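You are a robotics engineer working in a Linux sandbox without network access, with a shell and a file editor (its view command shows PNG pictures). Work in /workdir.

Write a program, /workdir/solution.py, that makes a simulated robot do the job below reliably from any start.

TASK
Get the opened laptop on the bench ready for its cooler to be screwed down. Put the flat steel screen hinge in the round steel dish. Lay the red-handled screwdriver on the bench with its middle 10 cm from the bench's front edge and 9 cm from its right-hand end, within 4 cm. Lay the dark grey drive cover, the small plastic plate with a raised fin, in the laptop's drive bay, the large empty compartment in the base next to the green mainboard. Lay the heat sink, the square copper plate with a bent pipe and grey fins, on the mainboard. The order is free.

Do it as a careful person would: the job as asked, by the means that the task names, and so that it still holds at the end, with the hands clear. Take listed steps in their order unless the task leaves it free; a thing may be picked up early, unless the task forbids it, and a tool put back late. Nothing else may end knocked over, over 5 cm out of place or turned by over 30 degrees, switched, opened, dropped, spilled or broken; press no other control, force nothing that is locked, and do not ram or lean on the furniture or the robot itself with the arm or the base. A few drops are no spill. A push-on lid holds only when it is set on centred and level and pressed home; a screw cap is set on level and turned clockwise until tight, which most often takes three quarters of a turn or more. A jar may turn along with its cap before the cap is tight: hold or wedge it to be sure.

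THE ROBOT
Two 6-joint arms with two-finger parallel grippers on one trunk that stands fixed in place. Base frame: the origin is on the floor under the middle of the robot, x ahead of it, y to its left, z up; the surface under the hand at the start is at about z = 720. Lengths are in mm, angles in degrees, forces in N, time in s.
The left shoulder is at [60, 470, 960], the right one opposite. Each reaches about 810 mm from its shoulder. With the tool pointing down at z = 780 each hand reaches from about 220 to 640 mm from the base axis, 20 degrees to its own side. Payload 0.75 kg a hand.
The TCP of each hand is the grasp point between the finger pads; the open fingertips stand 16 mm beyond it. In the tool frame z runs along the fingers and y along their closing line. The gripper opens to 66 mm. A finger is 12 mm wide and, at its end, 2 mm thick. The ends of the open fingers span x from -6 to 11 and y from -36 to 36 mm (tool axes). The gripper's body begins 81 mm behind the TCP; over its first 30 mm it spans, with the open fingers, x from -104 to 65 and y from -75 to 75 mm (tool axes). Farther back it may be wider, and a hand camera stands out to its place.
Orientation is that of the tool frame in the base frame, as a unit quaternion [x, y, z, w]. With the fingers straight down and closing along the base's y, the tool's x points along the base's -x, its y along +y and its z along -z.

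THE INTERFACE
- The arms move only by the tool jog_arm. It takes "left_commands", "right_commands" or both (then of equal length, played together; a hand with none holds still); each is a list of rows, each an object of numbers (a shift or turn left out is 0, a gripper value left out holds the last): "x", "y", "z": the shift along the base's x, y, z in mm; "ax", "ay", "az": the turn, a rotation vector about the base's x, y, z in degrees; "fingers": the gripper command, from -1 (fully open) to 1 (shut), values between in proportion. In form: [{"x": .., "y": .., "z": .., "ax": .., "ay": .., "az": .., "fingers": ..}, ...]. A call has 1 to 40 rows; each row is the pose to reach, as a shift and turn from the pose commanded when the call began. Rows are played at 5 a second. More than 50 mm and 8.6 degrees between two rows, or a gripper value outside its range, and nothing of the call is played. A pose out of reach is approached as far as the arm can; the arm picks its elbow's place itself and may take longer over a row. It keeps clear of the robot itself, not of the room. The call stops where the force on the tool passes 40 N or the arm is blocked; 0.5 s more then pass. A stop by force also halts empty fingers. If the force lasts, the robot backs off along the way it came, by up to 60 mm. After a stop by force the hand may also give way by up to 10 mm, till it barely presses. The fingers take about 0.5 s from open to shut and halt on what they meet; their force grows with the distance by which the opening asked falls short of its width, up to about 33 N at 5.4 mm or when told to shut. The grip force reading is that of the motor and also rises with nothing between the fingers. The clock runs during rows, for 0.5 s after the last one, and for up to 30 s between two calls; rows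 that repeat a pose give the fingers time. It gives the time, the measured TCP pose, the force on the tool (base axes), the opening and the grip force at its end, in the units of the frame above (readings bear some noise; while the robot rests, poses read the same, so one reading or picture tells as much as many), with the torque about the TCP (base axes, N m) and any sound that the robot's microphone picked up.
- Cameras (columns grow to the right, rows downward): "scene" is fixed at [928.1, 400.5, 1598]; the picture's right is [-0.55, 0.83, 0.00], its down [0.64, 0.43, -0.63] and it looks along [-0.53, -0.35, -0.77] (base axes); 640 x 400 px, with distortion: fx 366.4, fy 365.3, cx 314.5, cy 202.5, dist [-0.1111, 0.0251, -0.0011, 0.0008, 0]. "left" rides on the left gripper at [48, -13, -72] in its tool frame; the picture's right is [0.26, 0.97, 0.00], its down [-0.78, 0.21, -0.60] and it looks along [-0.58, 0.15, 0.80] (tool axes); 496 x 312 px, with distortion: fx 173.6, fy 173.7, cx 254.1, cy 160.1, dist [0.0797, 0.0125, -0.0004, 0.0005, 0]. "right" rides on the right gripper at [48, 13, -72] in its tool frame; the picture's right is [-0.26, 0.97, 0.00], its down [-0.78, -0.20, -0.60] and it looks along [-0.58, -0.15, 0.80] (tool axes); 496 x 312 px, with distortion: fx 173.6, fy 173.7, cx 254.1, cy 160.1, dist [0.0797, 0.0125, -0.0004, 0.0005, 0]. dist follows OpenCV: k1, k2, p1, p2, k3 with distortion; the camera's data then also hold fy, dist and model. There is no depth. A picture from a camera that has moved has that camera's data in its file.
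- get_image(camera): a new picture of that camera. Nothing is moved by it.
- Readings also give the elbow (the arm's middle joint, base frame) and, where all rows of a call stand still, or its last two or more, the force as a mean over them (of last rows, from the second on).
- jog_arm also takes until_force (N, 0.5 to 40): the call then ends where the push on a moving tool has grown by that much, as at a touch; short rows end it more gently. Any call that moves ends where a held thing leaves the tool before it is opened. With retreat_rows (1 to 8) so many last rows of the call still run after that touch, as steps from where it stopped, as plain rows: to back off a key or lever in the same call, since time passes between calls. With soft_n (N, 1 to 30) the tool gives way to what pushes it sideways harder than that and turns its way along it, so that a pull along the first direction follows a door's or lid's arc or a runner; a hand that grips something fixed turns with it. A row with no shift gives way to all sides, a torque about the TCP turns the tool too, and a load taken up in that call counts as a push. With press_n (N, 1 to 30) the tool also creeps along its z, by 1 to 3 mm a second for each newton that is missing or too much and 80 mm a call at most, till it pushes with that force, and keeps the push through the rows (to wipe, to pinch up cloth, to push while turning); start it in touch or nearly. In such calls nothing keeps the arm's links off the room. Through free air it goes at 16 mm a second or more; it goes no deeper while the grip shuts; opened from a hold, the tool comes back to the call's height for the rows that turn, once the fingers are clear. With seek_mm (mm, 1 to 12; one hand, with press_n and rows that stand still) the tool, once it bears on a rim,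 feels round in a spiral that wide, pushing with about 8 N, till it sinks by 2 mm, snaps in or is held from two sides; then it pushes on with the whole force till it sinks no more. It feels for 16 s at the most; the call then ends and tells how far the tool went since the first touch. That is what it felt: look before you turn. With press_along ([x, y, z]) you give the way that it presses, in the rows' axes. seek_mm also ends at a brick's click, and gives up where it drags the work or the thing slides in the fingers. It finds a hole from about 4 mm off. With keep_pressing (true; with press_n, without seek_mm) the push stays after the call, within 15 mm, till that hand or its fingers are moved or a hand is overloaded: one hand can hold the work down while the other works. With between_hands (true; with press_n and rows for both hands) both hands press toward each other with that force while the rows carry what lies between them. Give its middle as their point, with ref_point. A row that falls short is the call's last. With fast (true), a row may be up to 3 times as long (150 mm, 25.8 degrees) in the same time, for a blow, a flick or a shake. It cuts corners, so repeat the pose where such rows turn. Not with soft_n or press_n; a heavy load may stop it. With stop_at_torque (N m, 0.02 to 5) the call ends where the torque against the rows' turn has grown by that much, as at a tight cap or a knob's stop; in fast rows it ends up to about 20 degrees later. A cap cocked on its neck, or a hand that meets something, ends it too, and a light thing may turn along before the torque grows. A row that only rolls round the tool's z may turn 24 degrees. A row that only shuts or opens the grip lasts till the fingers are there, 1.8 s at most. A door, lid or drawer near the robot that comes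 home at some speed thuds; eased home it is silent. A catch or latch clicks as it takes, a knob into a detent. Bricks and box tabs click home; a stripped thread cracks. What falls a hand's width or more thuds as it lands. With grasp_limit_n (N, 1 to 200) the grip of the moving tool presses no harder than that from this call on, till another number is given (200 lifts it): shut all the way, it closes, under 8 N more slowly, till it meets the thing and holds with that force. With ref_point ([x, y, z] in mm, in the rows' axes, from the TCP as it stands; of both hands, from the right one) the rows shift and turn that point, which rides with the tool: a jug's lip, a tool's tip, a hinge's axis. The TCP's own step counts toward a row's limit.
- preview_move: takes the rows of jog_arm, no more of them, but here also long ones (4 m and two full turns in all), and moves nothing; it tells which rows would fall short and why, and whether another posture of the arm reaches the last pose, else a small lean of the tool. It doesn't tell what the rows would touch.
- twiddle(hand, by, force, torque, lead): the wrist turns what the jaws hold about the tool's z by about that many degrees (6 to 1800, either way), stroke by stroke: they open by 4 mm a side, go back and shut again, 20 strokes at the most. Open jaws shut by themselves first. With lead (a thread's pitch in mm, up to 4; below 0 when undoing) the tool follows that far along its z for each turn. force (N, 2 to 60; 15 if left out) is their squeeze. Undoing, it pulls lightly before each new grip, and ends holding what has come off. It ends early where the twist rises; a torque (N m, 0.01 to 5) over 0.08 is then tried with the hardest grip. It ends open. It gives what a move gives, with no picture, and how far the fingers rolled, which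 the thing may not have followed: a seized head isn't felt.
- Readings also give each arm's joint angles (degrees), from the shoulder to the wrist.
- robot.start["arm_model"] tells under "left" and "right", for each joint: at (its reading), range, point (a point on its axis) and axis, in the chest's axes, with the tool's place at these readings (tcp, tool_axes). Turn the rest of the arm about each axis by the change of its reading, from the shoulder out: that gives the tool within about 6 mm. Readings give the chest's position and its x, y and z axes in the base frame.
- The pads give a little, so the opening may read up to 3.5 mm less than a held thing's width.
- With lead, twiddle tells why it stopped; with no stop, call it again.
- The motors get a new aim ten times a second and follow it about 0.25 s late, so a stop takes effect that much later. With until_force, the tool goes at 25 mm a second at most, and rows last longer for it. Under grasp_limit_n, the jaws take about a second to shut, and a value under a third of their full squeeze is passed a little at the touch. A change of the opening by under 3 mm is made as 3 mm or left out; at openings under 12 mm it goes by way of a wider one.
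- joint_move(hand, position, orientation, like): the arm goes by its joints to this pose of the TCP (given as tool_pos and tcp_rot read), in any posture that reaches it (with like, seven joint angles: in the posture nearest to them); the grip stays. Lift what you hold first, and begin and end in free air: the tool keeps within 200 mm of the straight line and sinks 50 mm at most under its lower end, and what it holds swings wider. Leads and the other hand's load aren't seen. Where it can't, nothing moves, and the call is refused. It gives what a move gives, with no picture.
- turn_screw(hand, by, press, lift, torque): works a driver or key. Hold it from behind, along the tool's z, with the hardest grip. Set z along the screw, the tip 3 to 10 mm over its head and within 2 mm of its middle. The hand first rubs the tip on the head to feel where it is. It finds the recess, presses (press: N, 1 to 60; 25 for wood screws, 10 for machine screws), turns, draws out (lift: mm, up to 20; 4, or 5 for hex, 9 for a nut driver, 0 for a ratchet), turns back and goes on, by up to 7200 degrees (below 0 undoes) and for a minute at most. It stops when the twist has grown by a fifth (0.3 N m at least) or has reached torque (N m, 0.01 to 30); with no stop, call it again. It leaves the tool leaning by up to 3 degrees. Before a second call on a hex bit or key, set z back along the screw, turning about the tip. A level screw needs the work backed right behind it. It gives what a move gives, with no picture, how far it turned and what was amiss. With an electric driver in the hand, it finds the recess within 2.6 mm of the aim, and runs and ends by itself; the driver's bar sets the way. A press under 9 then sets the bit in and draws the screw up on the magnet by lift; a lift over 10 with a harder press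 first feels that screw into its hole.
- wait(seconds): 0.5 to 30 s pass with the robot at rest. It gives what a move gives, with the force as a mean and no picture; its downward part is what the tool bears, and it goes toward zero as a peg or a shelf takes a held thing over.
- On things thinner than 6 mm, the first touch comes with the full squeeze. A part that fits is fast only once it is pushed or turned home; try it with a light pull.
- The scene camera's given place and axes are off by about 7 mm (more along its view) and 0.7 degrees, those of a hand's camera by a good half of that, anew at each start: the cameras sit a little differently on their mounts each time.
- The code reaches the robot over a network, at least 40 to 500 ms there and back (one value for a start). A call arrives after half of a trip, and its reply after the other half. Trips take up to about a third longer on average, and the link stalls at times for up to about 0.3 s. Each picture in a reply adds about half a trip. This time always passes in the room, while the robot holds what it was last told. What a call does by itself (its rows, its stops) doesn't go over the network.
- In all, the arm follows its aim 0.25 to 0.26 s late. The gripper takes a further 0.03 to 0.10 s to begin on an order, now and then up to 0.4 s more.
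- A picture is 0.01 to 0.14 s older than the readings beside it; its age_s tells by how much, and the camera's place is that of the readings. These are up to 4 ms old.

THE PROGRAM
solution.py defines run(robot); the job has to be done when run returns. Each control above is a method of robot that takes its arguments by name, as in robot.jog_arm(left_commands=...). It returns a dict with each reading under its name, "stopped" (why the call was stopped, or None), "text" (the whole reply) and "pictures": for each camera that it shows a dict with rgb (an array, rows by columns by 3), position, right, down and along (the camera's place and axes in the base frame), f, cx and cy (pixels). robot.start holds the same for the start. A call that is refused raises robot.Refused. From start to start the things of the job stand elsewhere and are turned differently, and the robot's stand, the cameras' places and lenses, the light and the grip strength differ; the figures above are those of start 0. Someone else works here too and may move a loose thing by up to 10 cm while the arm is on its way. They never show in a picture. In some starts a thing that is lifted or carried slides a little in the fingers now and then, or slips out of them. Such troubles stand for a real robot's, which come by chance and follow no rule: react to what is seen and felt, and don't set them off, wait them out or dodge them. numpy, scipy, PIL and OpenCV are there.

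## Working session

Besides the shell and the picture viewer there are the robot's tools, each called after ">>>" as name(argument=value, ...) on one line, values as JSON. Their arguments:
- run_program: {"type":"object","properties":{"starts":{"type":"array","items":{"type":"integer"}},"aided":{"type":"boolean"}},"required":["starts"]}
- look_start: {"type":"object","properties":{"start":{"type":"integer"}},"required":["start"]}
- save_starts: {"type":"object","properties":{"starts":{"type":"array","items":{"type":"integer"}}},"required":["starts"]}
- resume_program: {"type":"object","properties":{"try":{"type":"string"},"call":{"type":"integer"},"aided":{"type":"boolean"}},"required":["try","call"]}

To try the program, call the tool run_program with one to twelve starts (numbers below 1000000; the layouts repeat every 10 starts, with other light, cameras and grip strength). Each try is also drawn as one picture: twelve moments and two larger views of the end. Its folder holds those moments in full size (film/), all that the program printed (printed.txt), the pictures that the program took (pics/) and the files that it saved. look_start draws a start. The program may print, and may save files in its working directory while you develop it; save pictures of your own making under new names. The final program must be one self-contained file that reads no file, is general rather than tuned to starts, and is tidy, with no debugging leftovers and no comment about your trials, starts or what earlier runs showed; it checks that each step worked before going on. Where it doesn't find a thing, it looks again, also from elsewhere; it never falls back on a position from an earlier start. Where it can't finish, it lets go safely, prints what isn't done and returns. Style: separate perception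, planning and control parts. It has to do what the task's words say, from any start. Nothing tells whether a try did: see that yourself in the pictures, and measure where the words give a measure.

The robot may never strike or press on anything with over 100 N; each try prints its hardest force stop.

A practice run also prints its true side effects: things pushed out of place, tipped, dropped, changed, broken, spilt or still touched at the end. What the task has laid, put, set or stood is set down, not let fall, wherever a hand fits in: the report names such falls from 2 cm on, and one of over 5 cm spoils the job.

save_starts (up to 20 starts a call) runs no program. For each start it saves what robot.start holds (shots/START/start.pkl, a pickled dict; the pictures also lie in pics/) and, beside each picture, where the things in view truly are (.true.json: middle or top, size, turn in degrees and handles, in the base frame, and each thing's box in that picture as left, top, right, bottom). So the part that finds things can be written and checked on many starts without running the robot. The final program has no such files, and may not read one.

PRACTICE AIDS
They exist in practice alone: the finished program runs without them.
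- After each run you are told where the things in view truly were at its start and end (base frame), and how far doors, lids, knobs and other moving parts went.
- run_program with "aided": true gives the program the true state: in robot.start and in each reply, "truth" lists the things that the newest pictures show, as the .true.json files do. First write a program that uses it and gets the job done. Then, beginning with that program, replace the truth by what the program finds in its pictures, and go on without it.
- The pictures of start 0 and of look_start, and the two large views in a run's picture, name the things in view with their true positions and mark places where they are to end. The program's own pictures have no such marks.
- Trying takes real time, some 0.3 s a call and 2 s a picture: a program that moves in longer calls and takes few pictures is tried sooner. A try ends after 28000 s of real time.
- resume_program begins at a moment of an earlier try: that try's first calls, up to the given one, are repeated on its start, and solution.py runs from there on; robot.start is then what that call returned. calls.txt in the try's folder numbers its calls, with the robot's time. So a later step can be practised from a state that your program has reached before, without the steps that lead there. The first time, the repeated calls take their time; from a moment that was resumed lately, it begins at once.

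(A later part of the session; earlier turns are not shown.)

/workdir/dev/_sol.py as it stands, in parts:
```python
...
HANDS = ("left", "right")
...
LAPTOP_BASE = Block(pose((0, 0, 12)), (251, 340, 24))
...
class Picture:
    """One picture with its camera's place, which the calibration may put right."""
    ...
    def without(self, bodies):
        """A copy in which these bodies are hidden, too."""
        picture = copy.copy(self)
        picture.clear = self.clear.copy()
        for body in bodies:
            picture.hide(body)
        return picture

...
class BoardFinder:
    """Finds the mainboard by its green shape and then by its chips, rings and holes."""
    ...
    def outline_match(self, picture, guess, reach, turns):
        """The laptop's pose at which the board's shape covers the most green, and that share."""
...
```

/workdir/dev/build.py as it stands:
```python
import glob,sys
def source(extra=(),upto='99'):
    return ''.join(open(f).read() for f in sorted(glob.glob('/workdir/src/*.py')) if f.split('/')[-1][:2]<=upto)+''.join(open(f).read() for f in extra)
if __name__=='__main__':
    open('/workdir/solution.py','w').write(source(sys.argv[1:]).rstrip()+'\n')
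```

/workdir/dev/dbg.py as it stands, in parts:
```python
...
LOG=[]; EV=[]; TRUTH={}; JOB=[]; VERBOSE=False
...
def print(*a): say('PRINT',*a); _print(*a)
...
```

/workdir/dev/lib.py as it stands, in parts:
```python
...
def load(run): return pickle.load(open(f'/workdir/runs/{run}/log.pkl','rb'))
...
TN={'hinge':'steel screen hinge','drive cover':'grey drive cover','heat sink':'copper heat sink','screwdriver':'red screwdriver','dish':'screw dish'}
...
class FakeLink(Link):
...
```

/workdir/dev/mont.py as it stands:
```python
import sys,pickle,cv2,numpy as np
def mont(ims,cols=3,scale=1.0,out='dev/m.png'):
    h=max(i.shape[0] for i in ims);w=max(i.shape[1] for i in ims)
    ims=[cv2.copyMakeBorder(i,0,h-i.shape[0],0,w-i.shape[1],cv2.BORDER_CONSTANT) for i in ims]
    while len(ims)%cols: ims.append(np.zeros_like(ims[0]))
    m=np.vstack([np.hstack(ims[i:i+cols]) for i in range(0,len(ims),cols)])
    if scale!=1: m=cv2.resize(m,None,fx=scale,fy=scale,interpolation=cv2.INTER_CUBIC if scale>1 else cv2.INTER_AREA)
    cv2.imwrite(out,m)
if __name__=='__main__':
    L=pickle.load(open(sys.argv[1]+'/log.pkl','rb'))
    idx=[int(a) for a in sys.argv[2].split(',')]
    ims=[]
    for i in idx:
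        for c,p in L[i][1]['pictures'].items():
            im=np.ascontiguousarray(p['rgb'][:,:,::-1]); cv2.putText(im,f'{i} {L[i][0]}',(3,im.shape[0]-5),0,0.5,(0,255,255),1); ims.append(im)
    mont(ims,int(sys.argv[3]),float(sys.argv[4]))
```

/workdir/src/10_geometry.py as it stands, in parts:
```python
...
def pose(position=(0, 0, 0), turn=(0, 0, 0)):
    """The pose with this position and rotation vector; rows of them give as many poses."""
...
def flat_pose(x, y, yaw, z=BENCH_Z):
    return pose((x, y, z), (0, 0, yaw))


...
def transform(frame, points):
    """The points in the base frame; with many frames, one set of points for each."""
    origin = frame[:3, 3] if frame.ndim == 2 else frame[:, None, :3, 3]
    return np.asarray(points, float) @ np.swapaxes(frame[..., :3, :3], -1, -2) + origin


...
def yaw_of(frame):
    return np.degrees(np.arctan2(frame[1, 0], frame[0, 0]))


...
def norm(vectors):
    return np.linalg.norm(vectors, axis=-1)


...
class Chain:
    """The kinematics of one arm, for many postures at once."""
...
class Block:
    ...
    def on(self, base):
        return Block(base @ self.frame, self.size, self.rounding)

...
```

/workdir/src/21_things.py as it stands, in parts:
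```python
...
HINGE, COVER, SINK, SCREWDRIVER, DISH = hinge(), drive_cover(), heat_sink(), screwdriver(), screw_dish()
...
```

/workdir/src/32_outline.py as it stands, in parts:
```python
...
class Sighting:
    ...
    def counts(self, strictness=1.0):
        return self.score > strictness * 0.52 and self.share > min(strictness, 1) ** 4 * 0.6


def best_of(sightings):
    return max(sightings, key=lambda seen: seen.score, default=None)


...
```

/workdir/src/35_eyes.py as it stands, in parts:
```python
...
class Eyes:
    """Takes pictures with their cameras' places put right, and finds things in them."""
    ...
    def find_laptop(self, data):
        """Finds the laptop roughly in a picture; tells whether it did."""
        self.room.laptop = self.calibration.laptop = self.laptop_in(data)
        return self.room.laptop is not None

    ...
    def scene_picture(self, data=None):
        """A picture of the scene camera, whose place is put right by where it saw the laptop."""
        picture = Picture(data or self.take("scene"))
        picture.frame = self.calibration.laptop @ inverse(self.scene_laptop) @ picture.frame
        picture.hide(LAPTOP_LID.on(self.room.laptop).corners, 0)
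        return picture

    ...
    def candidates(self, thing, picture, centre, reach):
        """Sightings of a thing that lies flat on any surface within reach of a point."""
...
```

View /workdir/runs/026_start148/film.png

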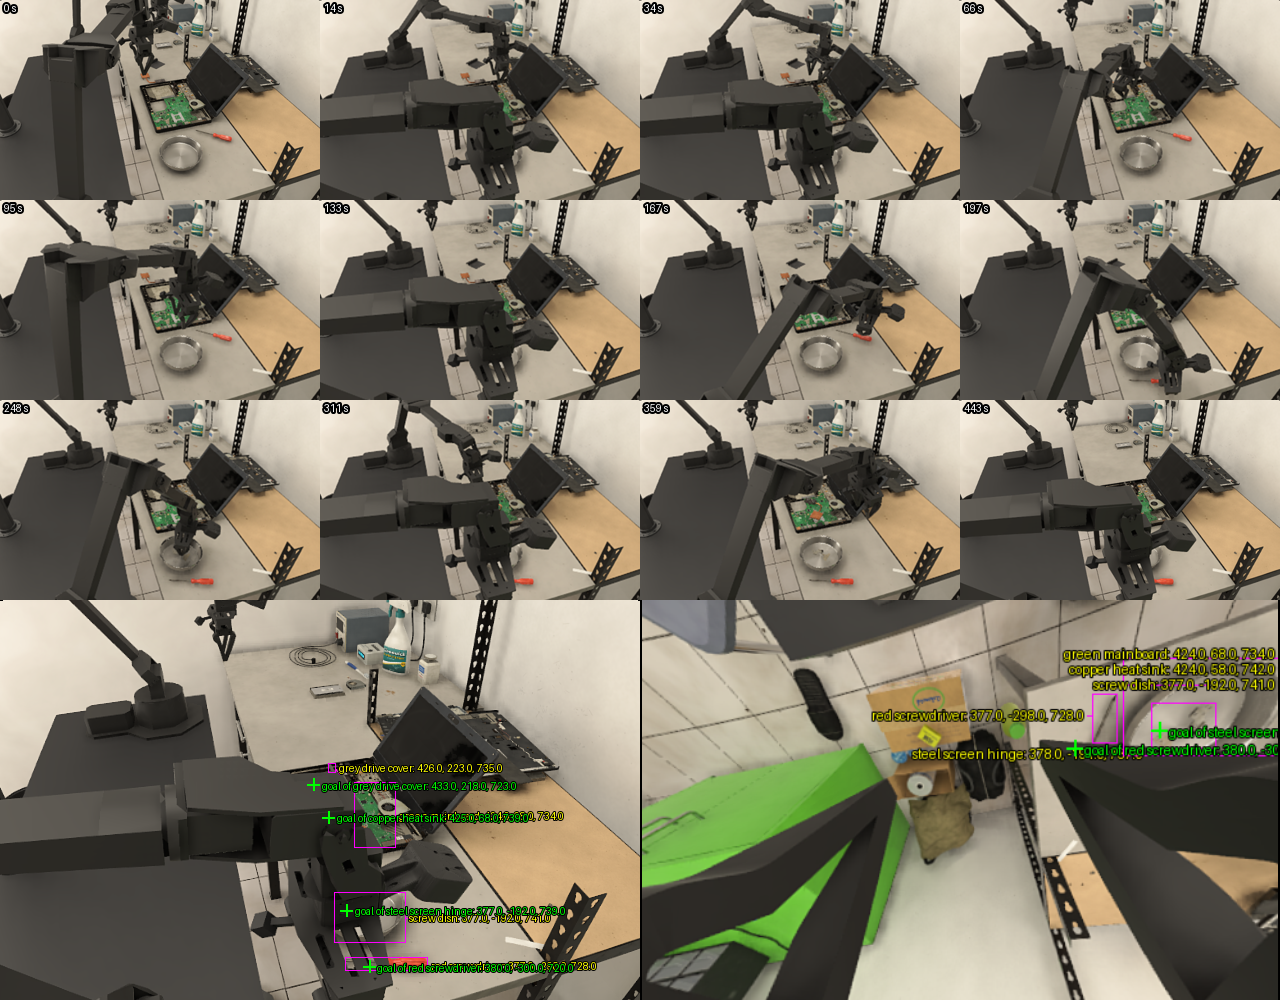

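```bash
cd /workdir/dev; cat > t100.py <<'E'
# worker moves: thing, call, hand distance
from lib import *
for f in sorted(glob.glob('/workdir/runs/*/log.pkl')):
    run=f.split('/')[-2]
    try: LOG,EV=load(run)
    except Exception as e: continue
    last={}; rd=LOG[0]; closed={}
    out=[]
    for i,d in enumerate(LOG):
        if 'left_tool_pos' in d: rd=d
        for t in d.get('truth') or []:
            if t['name'] not in TN.values(): continue
            c=np.array(t['centre']); p=last.get(t['name'])
            dist=min(norm(np.array(rd[h+'_tool_pos'])-c) for h in HANDS)
            if dist<60: closed[t['name']]=True
            if p is not None and norm(c-p[1])>8 and not closed.get(t['name']) : out.append(f"{t['name']} {p[0]}..{i} d{norm(c-p[1]):.0f} hand{dist:.0f}")
            last[t['name']]=(i,c)
    sc=LOG[0].get('pictures',{}).get('scene')
    print(run,None if sc is None else np.round(sc['position']),out)
E
python3 t100.py
```

```text
009_start4 [ 886.  348. 1627.] []
010_start0 [ 928.  400. 1598.] ['screw dish 52..53 d34 hand75', 'copper heat sink 95..96 d93 hand146']
010_start4 [ 886.  348. 1627.] []
011_start0 [ 928.  400. 1598.] ['screw dish 0..1 d39 hand259']
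012_start0 [ 928.  400. 1598.] ['screw dish 0..1 d39 hand263', 'screw dish 19..20 d30 hand132', 'screw dish 20..21 d62 hand186']
013_start0 [ 928.  400. 1598.] []
014_start0 [ 928.  400. 1598.] ['screw dish 0..1 d128 hand158', 'screw dish 12..13 d92 hand74']
015_start0 [ 928.  400. 1598.] ['screw dish 0..1 d39 hand258']
016_start0 [ 928.  400. 1598.] ['screw dish 0..1 d39 hand259']
017_start1 [ 666. -556. 1585.] ['screw dish 51..52 d21 hand72', 'screw dish 53..54 d10 hand72', 'copper heat sink 134..135 d48 hand62', 'copper heat sink 136..137 d353 hand67', 'copper heat sink 138..139 d30 hand67', 'copper heat sink 140..141 d9 hand67']
017_start8 [ 658.  696. 1593.] []
018_start20 [ 682. -727. 1395.] ['screw dish 58..59 d37 hand77', 'screw dish 69..70 d8 hand75']
018_start22 [ 702. -970. 1628.] []
018_start23 [ 816. -528. 1537.] []
018_start24 [ 854.  921. 1733.] ['steel screen hinge 28..29 d12 hand88']
018_start25 [ 646.  666. 1607.] []
018_start26 [ 959.  515. 1560.] []
018_start27 [ 966.   -2. 1669.] []
018_start29 [ 886. -378. 1568.] []
021_start100 [ 786. -680. 1391.] ['screw dish 53..54 d32 hand76']
021_start102 [ 869. -588. 1378.] []
021_start105 [ 539.  904. 1357.] []
021_start106 [ 919. -374. 1554.] ['grey drive cover 126..127 d34 hand67', 'grey drive cover 127..128 d26 hand68', 'grey drive cover 128..129 d36 hand148']
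021_start107 [ 961.  233. 1648.] ['screw dish 52..53 d8 hand74', 'screw dish 53..54 d30 hand74', 'screw dish 67..68 d12 hand74']
022_start110 [ 927.  203. 1671.] ['screw dish 54..55 d72 hand76', 'screw dish 113..114 d42 hand75']
022_start111 [ 599. -758. 1373.] ['screw dish 53..54 d72 hand73', 'screw dish 113..114 d23 hand74', 'screw dish 114..115 d12 hand73', 'copper heat sink 186..187 d48 hand62', 'copper heat sink 187..188 d304 hand81', 'copper heat sink 205..206 d41 hand65', 'copper heat sink 206..207 d53 hand66', 'copper heat sink 207..208 d31 hand66', 'copper heat sink 208..209 d13 hand67']
022_start113 [ 971. -557. 1380.] []
022_start114 [ 776. -527. 1499.] ['screw dish 56..57 d53 hand107', 'screw dish 98..99 d50 hand77']
022_start118 [-221.  464. 1572.] []
022_start119 [ 820. -601. 1369.] ['grey drive cover 169..170 d9 hand210']
023_start123 [ 201. -699. 1415.] []
023_start124 [ 814. -585. 1400.] []
023_start125 [ 300.  873. 1420.] []
023_start126 [ 926. -519. 1409.] []
023_start128 [ 778.  669. 1552.] []
023_start129 [ 692. -438. 1632.] []
026_start123 [ 201. -699. 1415.] []
026_start124 [ 814. -585. 1400.] []
026_start132 [ 796. -438. 1598.] []
026_start135 [ 900.  402. 1635.] []
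026_start136 [ 802. -588. 1432.] []
026_start137 [ 859. -295. 1666.] ['screw dish 54..55 d71 hand75', 'screw dish 92..93 d50 hand75', 'copper heat sink 127..128 d68 hand68']
026_start141 [ 902.  438. 1571.] ['screw dish 54..55 d70 hand73', 'screw dish 91..92 d28 hand76', 'copper heat sink 145..146 d48 hand61', 'copper heat sink 146..147 d355 hand67', 'copper heat sink 147..148 d34 hand67']
026_start148 [ 175. -698. 1389.] ['grey drive cover 161..162 d31 hand88', 'grey drive cover 162..163 d30 hand111']
```

```bash
cd /workdir; cp -r src src_v26; ls shots | wc -l; ls shots | sort -n | tr '\n' ' '; echo; awk 'length>100 {n++} length>105 {m++} length>110 {k++} END {print n,m,k}' src/*.py; awk 'length>108 {print FILENAME":"FNR": "length}' src/*.py | wc -l; python3 -c "import pycodestyle" ; python3 -c "import black"; python3 --version
```

```text
60
0 1 2 3 4 5 6 7 8 9 10 11 12 13 14 15 16 17 18 19 22 25 27 30 31 32 33 34 35 36 37 38 39 40 41 42 43 44 45 46 47 48 49 50 51 52 53 54 55 56 57 58 59 60 61 62 63 64 65 66 
76 29 15
18
Python 3.13.15Traceback (most recent call last):
  File "<string>", line 1, in <module>
    import pycodestyle
ModuleNotFoundError: No module named 'pycodestyle'
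Traceback (most recent call last):
  File "<string>", line 1, in <module>
    import black
ModuleNotFoundError: No module named 'black'
```

```bash
cd /workdir/dev; cat > t101.py <<'E'
# laptop + dish in start pictures
from lib import *
B=BoardFinder()
for s in sorted(map(int,os.listdir('/workdir/shots'))):
    st=pickle.load(open(f'/workdir/shots/{s}/start.pkl','rb'))
    r=[B.outline_match(Picture(st['pictures'][c]), flat_pose(450, 50, 0), 300, np.arange(-24, 25, 2)) for c in ('scene','left','right')]
    if r[0][1]<0.62: print(s,np.round(st['pictures']['scene']['position']),[(p[:2,3].round().tolist(),round(float(q),2)) for p,q in r],st['left_tool_pos'],st['right_tool_pos'])
E
time python3 t101.py
```

```text
real	0m32.828s
user	0m32.428s
sys	0m0.299s
```

>>> save_starts(starts=[200,201,202,203,204,205,206,207,208,209,210,211,212,213,214,215,216,217,218,219])

```text
shots/200: start.pkl, pics/000_scene.true.json, pics/000_right.true.json, pics/000_left.true.json
shots/201: start.pkl, pics/000_scene.true.json, pics/000_right.true.json, pics/000_left.true.json
shots/202: start.pkl, pics/000_scene.true.json, pics/000_right.true.json, pics/000_left.true.json
shots/203: start.pkl, pics/000_scene.true.json, pics/000_right.true.json, pics/000_left.true.json
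shots/204: start.pkl, pics/000_scene.true.json, pics/000_right.true.json, pics/000_left.true.json
shots/205: start.pkl, pics/000_scene.true.json, pics/000_right.true.json, pics/000_left.true.json
shots/206: start.pkl, pics/000_scene.true.json, pics/000_right.true.json, pics/000_left.true.json
shots/207: start.pkl, pics/000_scene.true.json, pics/000_right.true.json, pics/000_left.true.json
shots/208: start.pkl, pics/000_scene.true.json, pics/000_right.true.json, pics/000_left.true.json
shots/209: start.pkl, pics/000_scene.true.json, pics/000_right.true.json, pics/000_left.true.json
shots/210: start.pkl, pics/000_scene.true.json, pics/000_right.true.json, pics/000_left.true.json
shots/211: start.pkl, pics/000_scene.true.json, pics/000_right.true.json, pics/000_left.true.json
shots/212: start.pkl, pics/000_scene.true.json, pics/000_right.true.json, pics/000_left.true.json
shots/213: start.pkl, pics/000_scene.true.json, pics/000_right.true.json, pics/000_left.true.json
shots/214: start.pkl, pics/000_scene.true.json, pics/000_right.true.json, pics/000_left.true.json
shots/215: start.pkl, pics/000_scene.true.json, pics/000_right.true.json, pics/000_left.true.json
shots/216: start.pkl, pics/000_scene.true.json, pics/000_right.true.json, pics/000_left.true.json
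shots/217: start.pkl, pics/000_scene.true.json, pics/000_right.true.json, pics/000_left.true.json
shots/218: start.pkl, pics/000_scene.true.json, pics/000_right.true.json, pics/000_left.true.json
shots/219: start.pkl, pics/000_scene.true.json, pics/000_right.true.json, pics/000_left.true.json
```

>>> save_starts(starts=[220,221,222,223,224,225,226,227,228,229,230,231,232,233,234,235,236,237,238,239])

```text
shots/220: start.pkl, pics/000_scene.true.json, pics/000_right.true.json, pics/000_left.true.json
shots/221: start.pkl, pics/000_scene.true.json, pics/000_right.true.json, pics/000_left.true.json
shots/222: start.pkl, pics/000_scene.true.json, pics/000_right.true.json, pics/000_left.true.json
shots/223: start.pkl, pics/000_scene.true.json, pics/000_right.true.json, pics/000_left.true.json
shots/224: start.pkl, pics/000_scene.true.json, pics/000_right.true.json, pics/000_left.true.json
shots/225: start.pkl, pics/000_scene.true.json, pics/000_right.true.json, pics/000_left.true.json
shots/226: start.pkl, pics/000_scene.true.json, pics/000_right.true.json, pics/000_left.true.json
shots/227: start.pkl, pics/000_scene.true.json, pics/000_right.true.json, pics/000_left.true.json
shots/228: start.pkl, pics/000_scene.true.json, pics/000_right.true.json, pics/000_left.true.json
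shots/229: start.pkl, pics/000_scene.true.json, pics/000_right.true.json, pics/000_left.true.json
shots/230: start.pkl, pics/000_scene.true.json, pics/000_right.true.json, pics/000_left.true.json
shots/231: start.pkl, pics/000_scene.true.json, pics/000_right.true.json, pics/000_left.true.json
shots/232: start.pkl, pics/000_scene.true.json, pics/000_right.true.json, pics/000_left.true.json
shots/233: start.pkl, pics/000_scene.true.json, pics/000_right.true.json, pics/000_left.true.json
shots/234: start.pkl, pics/000_scene.true.json, pics/000_right.true.json, pics/000_left.true.json
shots/235: start.pkl, pics/000_scene.true.json, pics/000_right.true.json, pics/000_left.true.json
shots/236: start.pkl, pics/000_scene.true.json, pics/000_right.true.json, pics/000_left.true.json
shots/237: start.pkl, pics/000_scene.true.json, pics/000_right.true.json, pics/000_left.true.json
shots/238: start.pkl, pics/000_scene.true.json, pics/000_right.true.json, pics/000_left.true.json
shots/239: start.pkl, pics/000_scene.true.json, pics/000_right.true.json, pics/000_left.true.json
```

```bash
cd /workdir/dev; cat > t101.py <<'E'
# laptop in start pictures
from lib import *
B=BoardFinder(); ims=[]; tools=[]
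for s in sorted(map(int,os.listdir('/workdir/shots'))):
    st=pickle.load(open(f'/workdir/shots/{s}/start.pkl','rb')); tools.append(np.r_[st['left_tool_pos'],st['right_tool_pos']])
    if s<200: continue
    r=[B.outline_match(Picture(st['pictures'][c]), flat_pose(450, 50, 0), 300, np.arange(-24, 25, 2)) for c in ('scene','left','right')]
    T={t['name']:t for t in json.load(open(f'/workdir/shots/{s}/pics/000_scene.true.json'))} if 0 else None
    print(s,np.round(st['pictures']['scene']['position']),[(p[:2,3].round().tolist(),round(yaw_of(p)),round(float(q),2)) for p,q in r])
print(np.min(tools,0),np.max(tools,0))
E
time python3 t101.py
```

```text
200 [ 857.  436. 1630.] [([450.0, 65.0], 0, 0.93), ([426.0, 44.0], 4, 0.45), ([447.0, 71.0], 0, 0.39)]
201 [ 931.  185. 1649.] [([438.0, 68.0], 0, 0.88), ([414.0, 65.0], 0, 0.78), ([456.0, 53.0], -2, 0.16)]
202 [ 743. -415. 1647.] [([417.0, 59.0], 0, 0.91), ([414.0, 71.0], -2, 0.77), ([375.0, 98.0], -2, 0.67)]
203 [ 460.  681. 1563.] [([480.0, 80.0], 0, 0.97), ([519.0, 95.0], 0, 0.24), ([237.0, 56.0], -14, 0.06)]
204 [ 928.  242. 1629.] [([432.0, 74.0], 0, 0.86), ([456.0, 71.0], 0, 0.58), ([468.0, 50.0], 2, 0.66)]
205 [ 797. -708. 1830.] [([501.0, 122.0], 0, 0.97), ([495.0, 104.0], 0, 0.58), ([513.0, 77.0], -2, 0.5)]
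206 [ 668.  809. 1484.] [([492.0, 113.0], 0, 0.98), ([486.0, 95.0], 4, 0.26), ([480.0, 131.0], 2, 0.07)]
207 [ 973. -352. 1556.] [([504.0, 77.0], 0, 0.87), ([507.0, 56.0], -2, 0.08), ([501.0, 65.0], 0, 0.23)]
208 [ 896. -897. 1549.] [([471.0, 98.0], 0, 0.87), ([444.0, 113.0], 2, 0.7), ([441.0, 125.0], 0, 0.51)]
209 [ 696. -480. 1594.] [([441.0, 182.0], 0, 0.97), ([459.0, 170.0], 6, 0.58), ([417.0, 188.0], 2, 0.27)]
210 [ 686. -655. 1491.] [([450.0, 71.0], 0, 0.99), ([444.0, 35.0], 4, 0.74), ([450.0, 65.0], 0, 0.4)]
211 [ 429. -596. 1611.] [([444.0, 68.0], 0, 0.99), ([420.0, 77.0], 0, 0.81), ([465.0, 47.0], -4, 0.45)]
212 [ 873. -331. 1616.] [([396.0, 74.0], 0, 0.84), ([408.0, 71.0], 0, 0.75), ([393.0, 92.0], -4, 0.84)]
213 [ 886.  708. 1351.] [([498.0, 62.0], 0, 0.87), ([513.0, 86.0], 0, 0.56), ([435.0, 68.0], -14, 0.06)]
214 [ 650.  622. 1603.] [([465.0, 74.0], 0, 0.93), ([450.0, 68.0], 0, 0.5), ([465.0, 53.0], 2, 0.45)]
215 [ 850. -406. 1557.] [([498.0, 122.0], -2, 0.91), ([489.0, 116.0], 0, 0.38), ([516.0, 83.0], -2, 0.84)]
216 [ 370. -700. 1421.] [([501.0, 128.0], 0, 0.99), ([492.0, 95.0], 4, 0.34), ([231.0, 263.0], -16, 0.06)]
217 [ 772. -654. 1432.] [([507.0, 77.0], 0, 0.94), ([504.0, 50.0], -2, 0.15), ([507.0, 65.0], -4, 0.54)]
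218 [ 445. -682. 1441.] [([456.0, 104.0], 0, 0.96), ([444.0, 113.0], 0, 0.65), ([438.0, 119.0], 0, 0.52)]
219 [ 818. -487. 1518.] [([456.0, 164.0], 0, 0.93), ([471.0, 185.0], 4, 0.85), ([405.0, 179.0], -4, 0.46)]
220 [ 900. -308. 1631.] [([459.0, 62.0], 0, 0.91), ([402.0, 17.0], 24, 0.46), ([447.0, 74.0], 0, 0.47)]
221 [ 686.  535. 1639.] [([441.0, 50.0], 0, 0.88), ([420.0, 65.0], 2, 0.73), ([459.0, 50.0], -4, 0.41)]
222 [ 801.  448. 1701.] [([387.0, 65.0], 0, 0.9), ([420.0, 65.0], -2, 0.93), ([399.0, 89.0], -2, 0.84)]
223 [ 913. -393. 1576.] [([501.0, 77.0], 0, 0.91), ([519.0, 95.0], 2, 0.57), ([525.0, 62.0], -4, 0.45)]
224 [ 723. -600. 1454.] [([444.0, 77.0], 0, 0.97), ([459.0, 71.0], 0, 0.61), ([465.0, 53.0], 2, 0.57)]
225 [ 964.  373. 1598.] [([489.0, 116.0], 0, 0.93), ([498.0, 113.0], 0, 0.54), ([522.0, 77.0], -2, 0.44)]
226 [ 972. -330. 1540.] [([498.0, 122.0], 0, 0.92), ([483.0, 101.0], 4, 0.28), ([486.0, 134.0], 2, 0.24)]
227 [  349. -1029.  1622.] [([510.0, 59.0], 0, 0.98), ([504.0, 59.0], -2, 0.27), ([501.0, 59.0], -4, 0.28)]
228 [ 575. -600. 1515.] [([441.0, 140.0], 0, 0.98), ([444.0, 110.0], 0, 0.77), ([441.0, 125.0], 0, 0.66)]
229 [-285.  600. 1454.] [([426.0, 167.0], 0, 0.95), ([465.0, 173.0], 6, 0.63), ([420.0, 191.0], 2, 0.87)]
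230 [ 830.  633. 1490.] [([456.0, 71.0], 0, 0.95), ([444.0, 32.0], 4, 0.66), ([456.0, 68.0], 0, 0.91)]
231 [ 892. -540. 1447.] [([447.0, 65.0], 0, 0.92), ([405.0, 80.0], 0, 0.68), ([468.0, 53.0], -2, 0.46)]
232 [ 617. -686. 1441.] [([393.0, 86.0], 0, 0.99), ([414.0, 62.0], 0, 0.91), ([390.0, 95.0], -2, 0.87)]
233 [ 975.  479. 1513.] [([507.0, 80.0], 0, 0.98), ([513.0, 89.0], 2, 0.32), ([522.0, 14.0], -24, 0.27)]
234 [ 796.  579. 1558.] [([453.0, 62.0], 0, 0.98), ([447.0, 68.0], 0, 0.43), ([453.0, 47.0], 4, 0.69)]
235 [ 888.  398. 1645.] [([513.0, 119.0], 0, 0.93), ([498.0, 113.0], 0, 0.58), ([513.0, 92.0], -2, 0.14)]
236 [ 805. -458. 1566.] [([489.0, 131.0], 0, 0.96), ([486.0, 107.0], 4, 0.26), ([480.0, 125.0], 4, 0.36)]
237 [ 763. -454. 1628.] [([492.0, 89.0], 0, 0.91), ([504.0, 62.0], -2, 0.46), ([507.0, 53.0], -4, 0.34)]
238 [ 899. -459. 1458.] [([447.0, 131.0], 0, 0.95), ([447.0, 113.0], 0, 0.73), ([429.0, 128.0], 0, 0.31)]
239 [ 793.  542. 1709.] [([453.0, 176.0], 0, 0.94), ([468.0, 182.0], 6, 0.92), ([420.0, 182.0], 4, 0.89)]
[ 268.7   96.7  947.5  262.4 -216.4  947.2] [ 453.   376.6 1078.8  429.3  -25.4 1077.4]
real	0m23.108s
user	0m22.531s
sys	0m0.491s
```

```bash
cd /workdir/dev; python3 -c "
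import json
print(json.load(open('/workdir/shots/200/pics/000_scene.true.json')))" | cut -c1-1500; cat > t102.py <<'E'
# guesses in start pictures
from lib import *
k=int(sys.argv[1])
for s in sorted(map(int,os.listdir('/workdir/shots')))[k::2]:
    st=pickle.load(open(f'/workdir/shots/{s}/start.pkl','rb'))
    J=json.load(open(f'/workdir/shots/{s}/pics/000_scene.true.json')); J=J if isinstance(J,list) else J['things']
    T={t['name']:t for t in J}
    link=FakeLink([st]); E=Eyes(link,{h:Chain(st['arm_model'][h],st['chest position']) for h in HANDS})
    d=st['pictures']['scene']; E.find_laptop(d); E.scene_laptop=E.room.laptop
    L=flat_pose(*T['opened laptop']['centre'][:2],0); E.room.laptop=E.calibration.laptop=L; E.room.bench=L@pose((-176,-507,0))
    p=E.scene_picture(d); out=[]
    for th in (DISH,SINK,COVER,SCREWDRIVER):
        pp=p.without([LAPTOP_BASE.on(L).corners])
        f=best_of(seen for y in (-350,350) for seen in E.candidates(th,pp,transform(L,(30,y,0)),200))
        t=T.get(TN[th.name])
        if f and f.counts(0.88): E.room.places[th]=f.place
        out.append(f"{th.name[:5]} " + ('-' if not f else f"{f.score:.2f}{'+' if f.counts(0.88) else '-'}")+(' hid' if t is None else '' if not f else f" e{norm(f.place[:2,3]-t['centre'][:2]):.0f}"))
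    print(s,' | '.join(out),flush=True)
E
(python3 t102.py 0 > /tmp/a.txt 2>&1 & python3 t102.py 1 > /tmp/b.txt 2>&1; wait); cat /tmp/a.txt /tmp/b.txt | sort -n
```

```text
{'time_s': 0.0, 'things': [{'name': 'steel screen hinge', 'centre': [365.0, -55.0, 739.0], 'size': [45.0, 66.0, 7.0], 'yaw': -90.0, 'tilt': 0, 'foot_top_z': [736.0, 742.0], 'box': [284, 183, 304, 198]}, {'name': 'screw dish', 'centre': [385.0, -327.0, 741.0], 'size': [150.0, 146.0, 42.0], 'yaw': 144.0, 'tilt': 0, 'foot_top_z': [720.0, 762.0], 'box': [205, 130, 250, 167]}, {'name': 'red screwdriver', 'centre': [584.0, -197.0, 729.0], 'size': [145.0, 17.0, 19.0], 'yaw': -157.0, 'tilt': 1, 'foot_top_z': [719.0, 739.0], 'box': [204, 191, 222, 220]}, {'name': 'repair bench', 'top': [638.0, 383.0, 720.0], 'size': [1643.0, 725.0], 'yaw': -90.0}, {'name': 'grey drive cover', 'centre': [571.0, 440.0, 733.0], 'size': [100.0, 66.0, 26.0], 'yaw': -121.0, 'tilt': 0, 'foot_top_z': [720.0, 746.0], 'box': [373, 322, 413, 373]}, {'name': 'laptop drive bay', 'top': [433.0, 168.0, 723.0], 'size': [116.0, 96.0], 'yaw': -90.0}, {'name': 'copper heat sink', 'centre': [409.0, 367.0, 725.0], 'size': [130.0, 115.0, 12.0], 'yaw': -66.0, 'tilt': 0, 'foot_top_z': [719.0, 731.0], 'box': [374, 263, 428, 300]}, {'name': 'green mainboard', 'centre': [424.0, 18.0, 734.0], 'size': [226.0, 186.0, 12.0], 'yaw': -90.0, 'tilt': 0, 'foot_top_z': [728.0, 740.0], 'box': [255, 177, 322, 259]}, {'name': 'silver fan rotor', 'centre': [532.0, 13.0, 743.0], 'moves': 'turns', 'axis': [0.0, 0.0, 1.0], 'pivot': [532.0, 13.0, 738.0], 'now': 0.0, 'shut_open': [0.0, 360.0], 'box': [266, 231, 278, 241]}, {'name': 'silver blower
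0 dish 0.84+ e7 | heat  0.84+ e4 | drive 0.65+ e8 | screw 0.67+ e1
1 dish 0.84+ e12 | heat  0.78+ e10 | drive 0.96+ e10 | screw 0.74+ e6
2 dish 0.77+ e7 | heat  0.42- e362 | drive 0.90+ e13 | screw 0.64+ e8
3 dish 0.78+ e8 | heat  0.87+ e11 | drive 0.84+ e7 | screw 0.58+ e5
4 dish 0.80+ e2 | heat  0.72+ e6 | drive 0.89+ e3 | screw 0.78+ e3
5 dish 0.45- e35 | heat  0.80+ e4 | drive 0.85+ e3 | screw 0.75+ e3
6 dish 0.86+ e4 | heat  0.77+ e5 | drive 0.92+ e2 | screw 0.70+ e3
7 dish 0.30- e691 | heat  0.82+ e12 | drive 0.94+ e11 | screw 0.63+ e76
8 dish 0.35- e550 | heat  0.76+ e4 | drive 0.88+ e5 | screw 0.38- e400
9 dish 0.53+ e64 | heat  0.90+ e5 | drive 0.88+ e2 | screw 0.67+ e2
10 dish 0.86+ e11 | heat  0.79+ e8 | drive 0.93+ e8 | screw 0.78+ e8
11 dish 0.85+ e1 | heat  0.74+ e2 | drive 0.87+ e7 | screw 0.73+ e1
12 dish 0.75+ e4 | heat  0.39- e325 | drive 0.48+ e183 | screw 0.63+ e1
13 dish 0.81+ e2 | heat  0.89+ e7 | drive 0.89+ e5 | screw 0.74+ e4
14 dish 0.32- e560 | heat  0.90+ e5 | drive 0.85+ e23 | screw 0.64+ e74
15 dish 0.32- e287 | heat  0.88+ e3 | drive 0.82+ e4 | screw 0.40- e23
16 dish 0.87+ e4 | heat  0.87+ e6 | drive 0.89+ e3 | screw 0.76+ e3
17 dish 0.81+ e6 | heat  0.79+ e4 | drive 0.93+ e5 | screw 0.69+ e2
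18 dish 0.86+ e3 | heat  0.64+ e5 | drive 0.92+ e1 | screw 0.78+ e2
19 dish 0.86+ e10 | heat  0.82+ e12 | drive 0.94+ e10 | screw 0.77+ e8
22 dish 0.80+ e3 | heat  0.39- e908 | drive 0.35- e766 | screw 0.65+ e4
25 dish 0.33- e562 | heat  0.80+ e9 | drive 0.75+ e9 | screw 0.72+ e4
27 dish 0.73+ e7 | heat  0.81+ e9 | drive 0.88+ e10 | screw 0.70+ e5
30 dish 0.28- e694 | heat  0.87+ e2 | drive 0.90+ e6 | screw 0.31- e673
31 dish 0.82+ e9 | heat  0.81+ e11 | drive 0.96+ e9 | screw 0.77+ e5
32 dish 0.86+ e6 | heat  0.87+ e11 | drive 0.91+ e7 | screw 0.75+ e7
33 dish 0.66+ e10 | heat  0.90+ e9 | drive 0.75+ e5 | screw 0.53+ e9
34 dish 0.72+ e3 | heat  0.85+ e5 | drive 0.60+ e6 | screw 0.70+ e1
35 dish 0.81+ e6 | heat  0.74+ e6 | drive 0.89+ e8 | screw 0.73+ e6
36 dish 0.84+ e4 | heat  0.75+ e4 | drive 0.94+ e4 | screw 0.76+ e5
37 dish 0.30- e242 | heat  0.80+ e5 | drive 0.89+ e3 | screw 0.63+ e70
38 dish 0.79+ e2 | heat  0.78+ e1 | drive 0.85+ e20 | screw 0.76+ e2
39 dish 0.80+ e5 | heat  0.89+ e7 | drive 0.82+ e6 | screw 0.77+ e4
40 dish 0.85+ e11 | heat  0.74+ e7 | drive 0.84+ e7 | screw 0.77+ e7
41 dish 0.34- e652 | heat  0.82+ e2 | drive 0.69+ e14 | screw 0.72+ e0
42 dish 0.82+ e1 | heat  0.90+ e7 | drive 0.71+ e4 | screw 0.73+ e3
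43 dish 0.84+ e2 | heat  0.88+ e3 | drive 0.89+ e3 | screw 0.65+ e2
44 dish 0.82+ e3 | heat  0.89+ e8 | drive 0.82+ e4 | screw 0.76+ e5
45 dish 0.82+ e3 | heat  0.87+ e4 | drive 0.92+ e4 | screw 0.74+ e3
46 dish 0.49+ e46 | heat  0.81+ e1 | drive 0.89+ e3 | screw 0.68+ e5
47 dish 0.85+ e4 | heat  0.78+ e4 | drive 0.85+ e2 | screw 0.76+ e2
48 dish 0.33- e103 | heat  0.76+ e3 | drive 0.92+ e1 | screw 0.61+ e1
49 dish 0.80+ e3 | heat  0.78+ e3 | drive 0.87+ e2 | screw 0.71+ e2
50 dish 0.82+ e4 | heat  0.83+ e5 | drive 0.52+ e162 | screw 0.65+ e4
51 dish 0.36- e327 | heat  0.82+ e4 | drive 0.84+ e5 | screw 0.70+ e2
52 dish 0.92+ e6 | heat  0.89+ e3 | drive 0.91+ e3 | screw 0.72+ e4
53 dish 0.77+ e2 | heat  0.88+ e11 | drive 0.89+ e10 | screw 0.59+ e5
54 dish 0.67+ e7 | heat  0.72+ e13 | drive 0.84+ e11 | screw 0.72+ e9
55 dish 0.80+ e4 | heat  0.77+ e4 | drive 0.94+ e3 | screw 0.76+ e2
56 dish 0.30- e566 | heat  0.85+ e4 | drive 0.81+ e5 | screw 0.74+ e1
57 dish 0.32- e766 | heat  0.84+ e7 | drive 0.64+ e5 | screw 0.58+ e3
58 dish 0.80+ e1 | heat  0.71+ e8 | drive 0.90+ e6 | screw 0.77+ e3
59 dish 0.74+ e7 | heat  0.50+ e243 | drive 0.46- e9 | screw 0.74+ e6
60 dish 0.73+ e6 | heat  0.70+ e14 | drive 0.71+ e20 | screw 0.72+ e4
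61 dish 0.36- e334 | heat  0.86+ e8 | drive 0.92+ e5 | screw 0.42- e71
62 dish 0.90+ e7 | heat  0.78+ e13 | drive 0.86+ e10 | screw 0.69+ e6
63 dish 0.77+ e5 | heat  0.87+ e5 | drive 0.55+ e61 | screw 0.74+ e6
64 dish 0.65+ e4 | heat  0.43- e266 | drive 0.56+ e10 | screw 0.69+ e6
65 dish 0.85+ e5 | heat  0.79+ e2 | drive 0.82+ e6 | screw 0.72+ e4
66 dish 0.72+ e12 | heat  0.45- e905 | drive 0.84+ e16 | screw 0.79+ e9
200 dish 0.82+ e5 | heat  0.82+ e2 | drive 0.76+ e1 | screw 0.64+ e2
201 dish 0.78+ e6 | heat  0.88+ e13 | drive 0.85+ e12 | screw 0.80+ e5
202 dish 0.87+ e2 | heat  0.88+ e9 | drive 0.82+ e8 | screw 0.74+ e2
203 dish 0.79+ e6 | heat  0.67+ e7 | drive 0.86+ e5 | screw 0.64+ e6
204 dish 0.81+ e3 | heat  0.79+ e6 | drive 0.87+ e3 | screw 0.73+ e3
205 dish 0.79+ e4 | heat  0.75+ e7 | drive 0.93+ e7 | screw 0.73+ e2
206 dish 0.36- e536 | heat  0.89+ e5 | drive 0.93+ e2 | screw 0.34- e66
207 dish 0.75+ e5 | heat  0.79+ e6 | drive 0.75+ e5 | screw 0.75+ e4
208 dish 0.71+ e4 | heat  0.40- e266 | drive 0.37- e679 | screw 0.75+ e5
209 dish 0.87+ e8 | heat  0.80+ e10 | drive 0.74+ e12 | screw 0.73+ e6
210 dish 0.80+ e6 | heat  0.82+ e4 | drive 0.74+ e4 | screw 0.78+ e2
211 dish 0.80+ e5 | heat  0.66+ e5 | drive 0.77+ e12 | screw 0.68+ e4
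212 dish 0.84+ e9 | heat  0.85+ e5 | drive 0.91+ e4 | screw 0.67+ e6
213 dish 0.71+ e5 | heat  0.89+ e1 | drive 0.76+ e1 | screw 0.53+ e4
214 dish 0.77+ e6 | heat  0.77+ e9 | drive 0.86+ e7 | screw 0.74+ e7
215 dish 0.89+ e7 | heat  0.77+ e8 | drive 0.94+ e8 | screw 0.71+ e6
216 dish 0.66+ e4 | heat  0.40- e500 | drive 0.62+ e25 | screw 0.80+ e5
217 dish 0.80+ e4 | heat  0.41- e263 | drive 0.57+ e10 | screw 0.77+ e2
218 dish 0.71+ e4 | heat  0.55+ e12 | drive 0.62+ e14 | screw 0.75+ e4
219 dish 0.83+ e2 | heat  0.83+ e7 | drive 0.83+ e3 | screw 0.70+ e2
220 dish 0.79+ e4 | heat  0.76+ e2 | drive 0.78+ e2 | screw 0.73+ e2
221 dish 0.36- e319 | heat  0.86+ e9 | drive 0.90+ e7 | screw 0.42- e386
222 dish 0.77+ e1 | heat  0.82+ e5 | drive 0.86+ e3 | screw 0.44- e57
223 dish 0.87+ e3 | heat  0.84+ e1 | drive 0.60+ e3 | screw 0.70+ e4
224 dish 0.79+ e5 | heat  0.90+ e6 | drive 0.65+ e4 | screw 0.76+ e2
225 dish 0.82+ e3 | heat  0.67+ e4 | drive 0.90+ e2 | screw 0.72+ e2
226 dish 0.84+ e3 | heat  0.87+ e6 | drive 0.89+ e3 | screw 0.78+ e2
227 dish 0.70+ e8 | heat  0.33- e526 | drive 0.32- e722 | screw 0.81+ e5
228 dish 0.83+ e4 | heat  0.62+ e6 | drive 0.94+ e8 | screw 0.77+ e2
229 dish 0.75+ e6 | heat  0.72+ e12 | drive 0.49+ e172 | screw 0.72+ e7
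230 dish 0.32- e637 | heat  0.86+ e10 | drive 0.89+ e11 | screw 0.65+ e7
231 dish 0.78+ e9 | heat  0.86+ e3 | drive 0.78+ e3 | screw 0.78+ e5
232 dish 0.81+ e8 | heat  0.39- e309 | drive 0.85+ e13 | screw 0.72+ e4
233 dish 0.73+ e5 | heat  0.71+ e9 | drive 0.92+ e8 | screw 0.59+ e7
234 dish 0.81+ e3 | heat  0.81+ e5 | drive 0.86+ e6 | screw 0.80+ e4
235 dish 0.78+ e4 | heat  0.76+ e1 | drive 0.90+ e3 | screw 0.74+ e4
236 dish 0.86+ e3 | heat  0.78+ e4 | drive 0.95+ e5 | screw 0.77+ e2
237 dish 0.88+ e3 | heat  0.77+ e3 | drive 0.90+ e5 | screw 0.69+ e5
238 dish 0.77+ e8 | heat  0.73+ e8 | drive 0.88+ e13 | screw 0.81+ e5
239 dish 0.80+ e2 | heat  0.76+ e6 | drive 0.89+ e3 | screw 0.73+ e2
```

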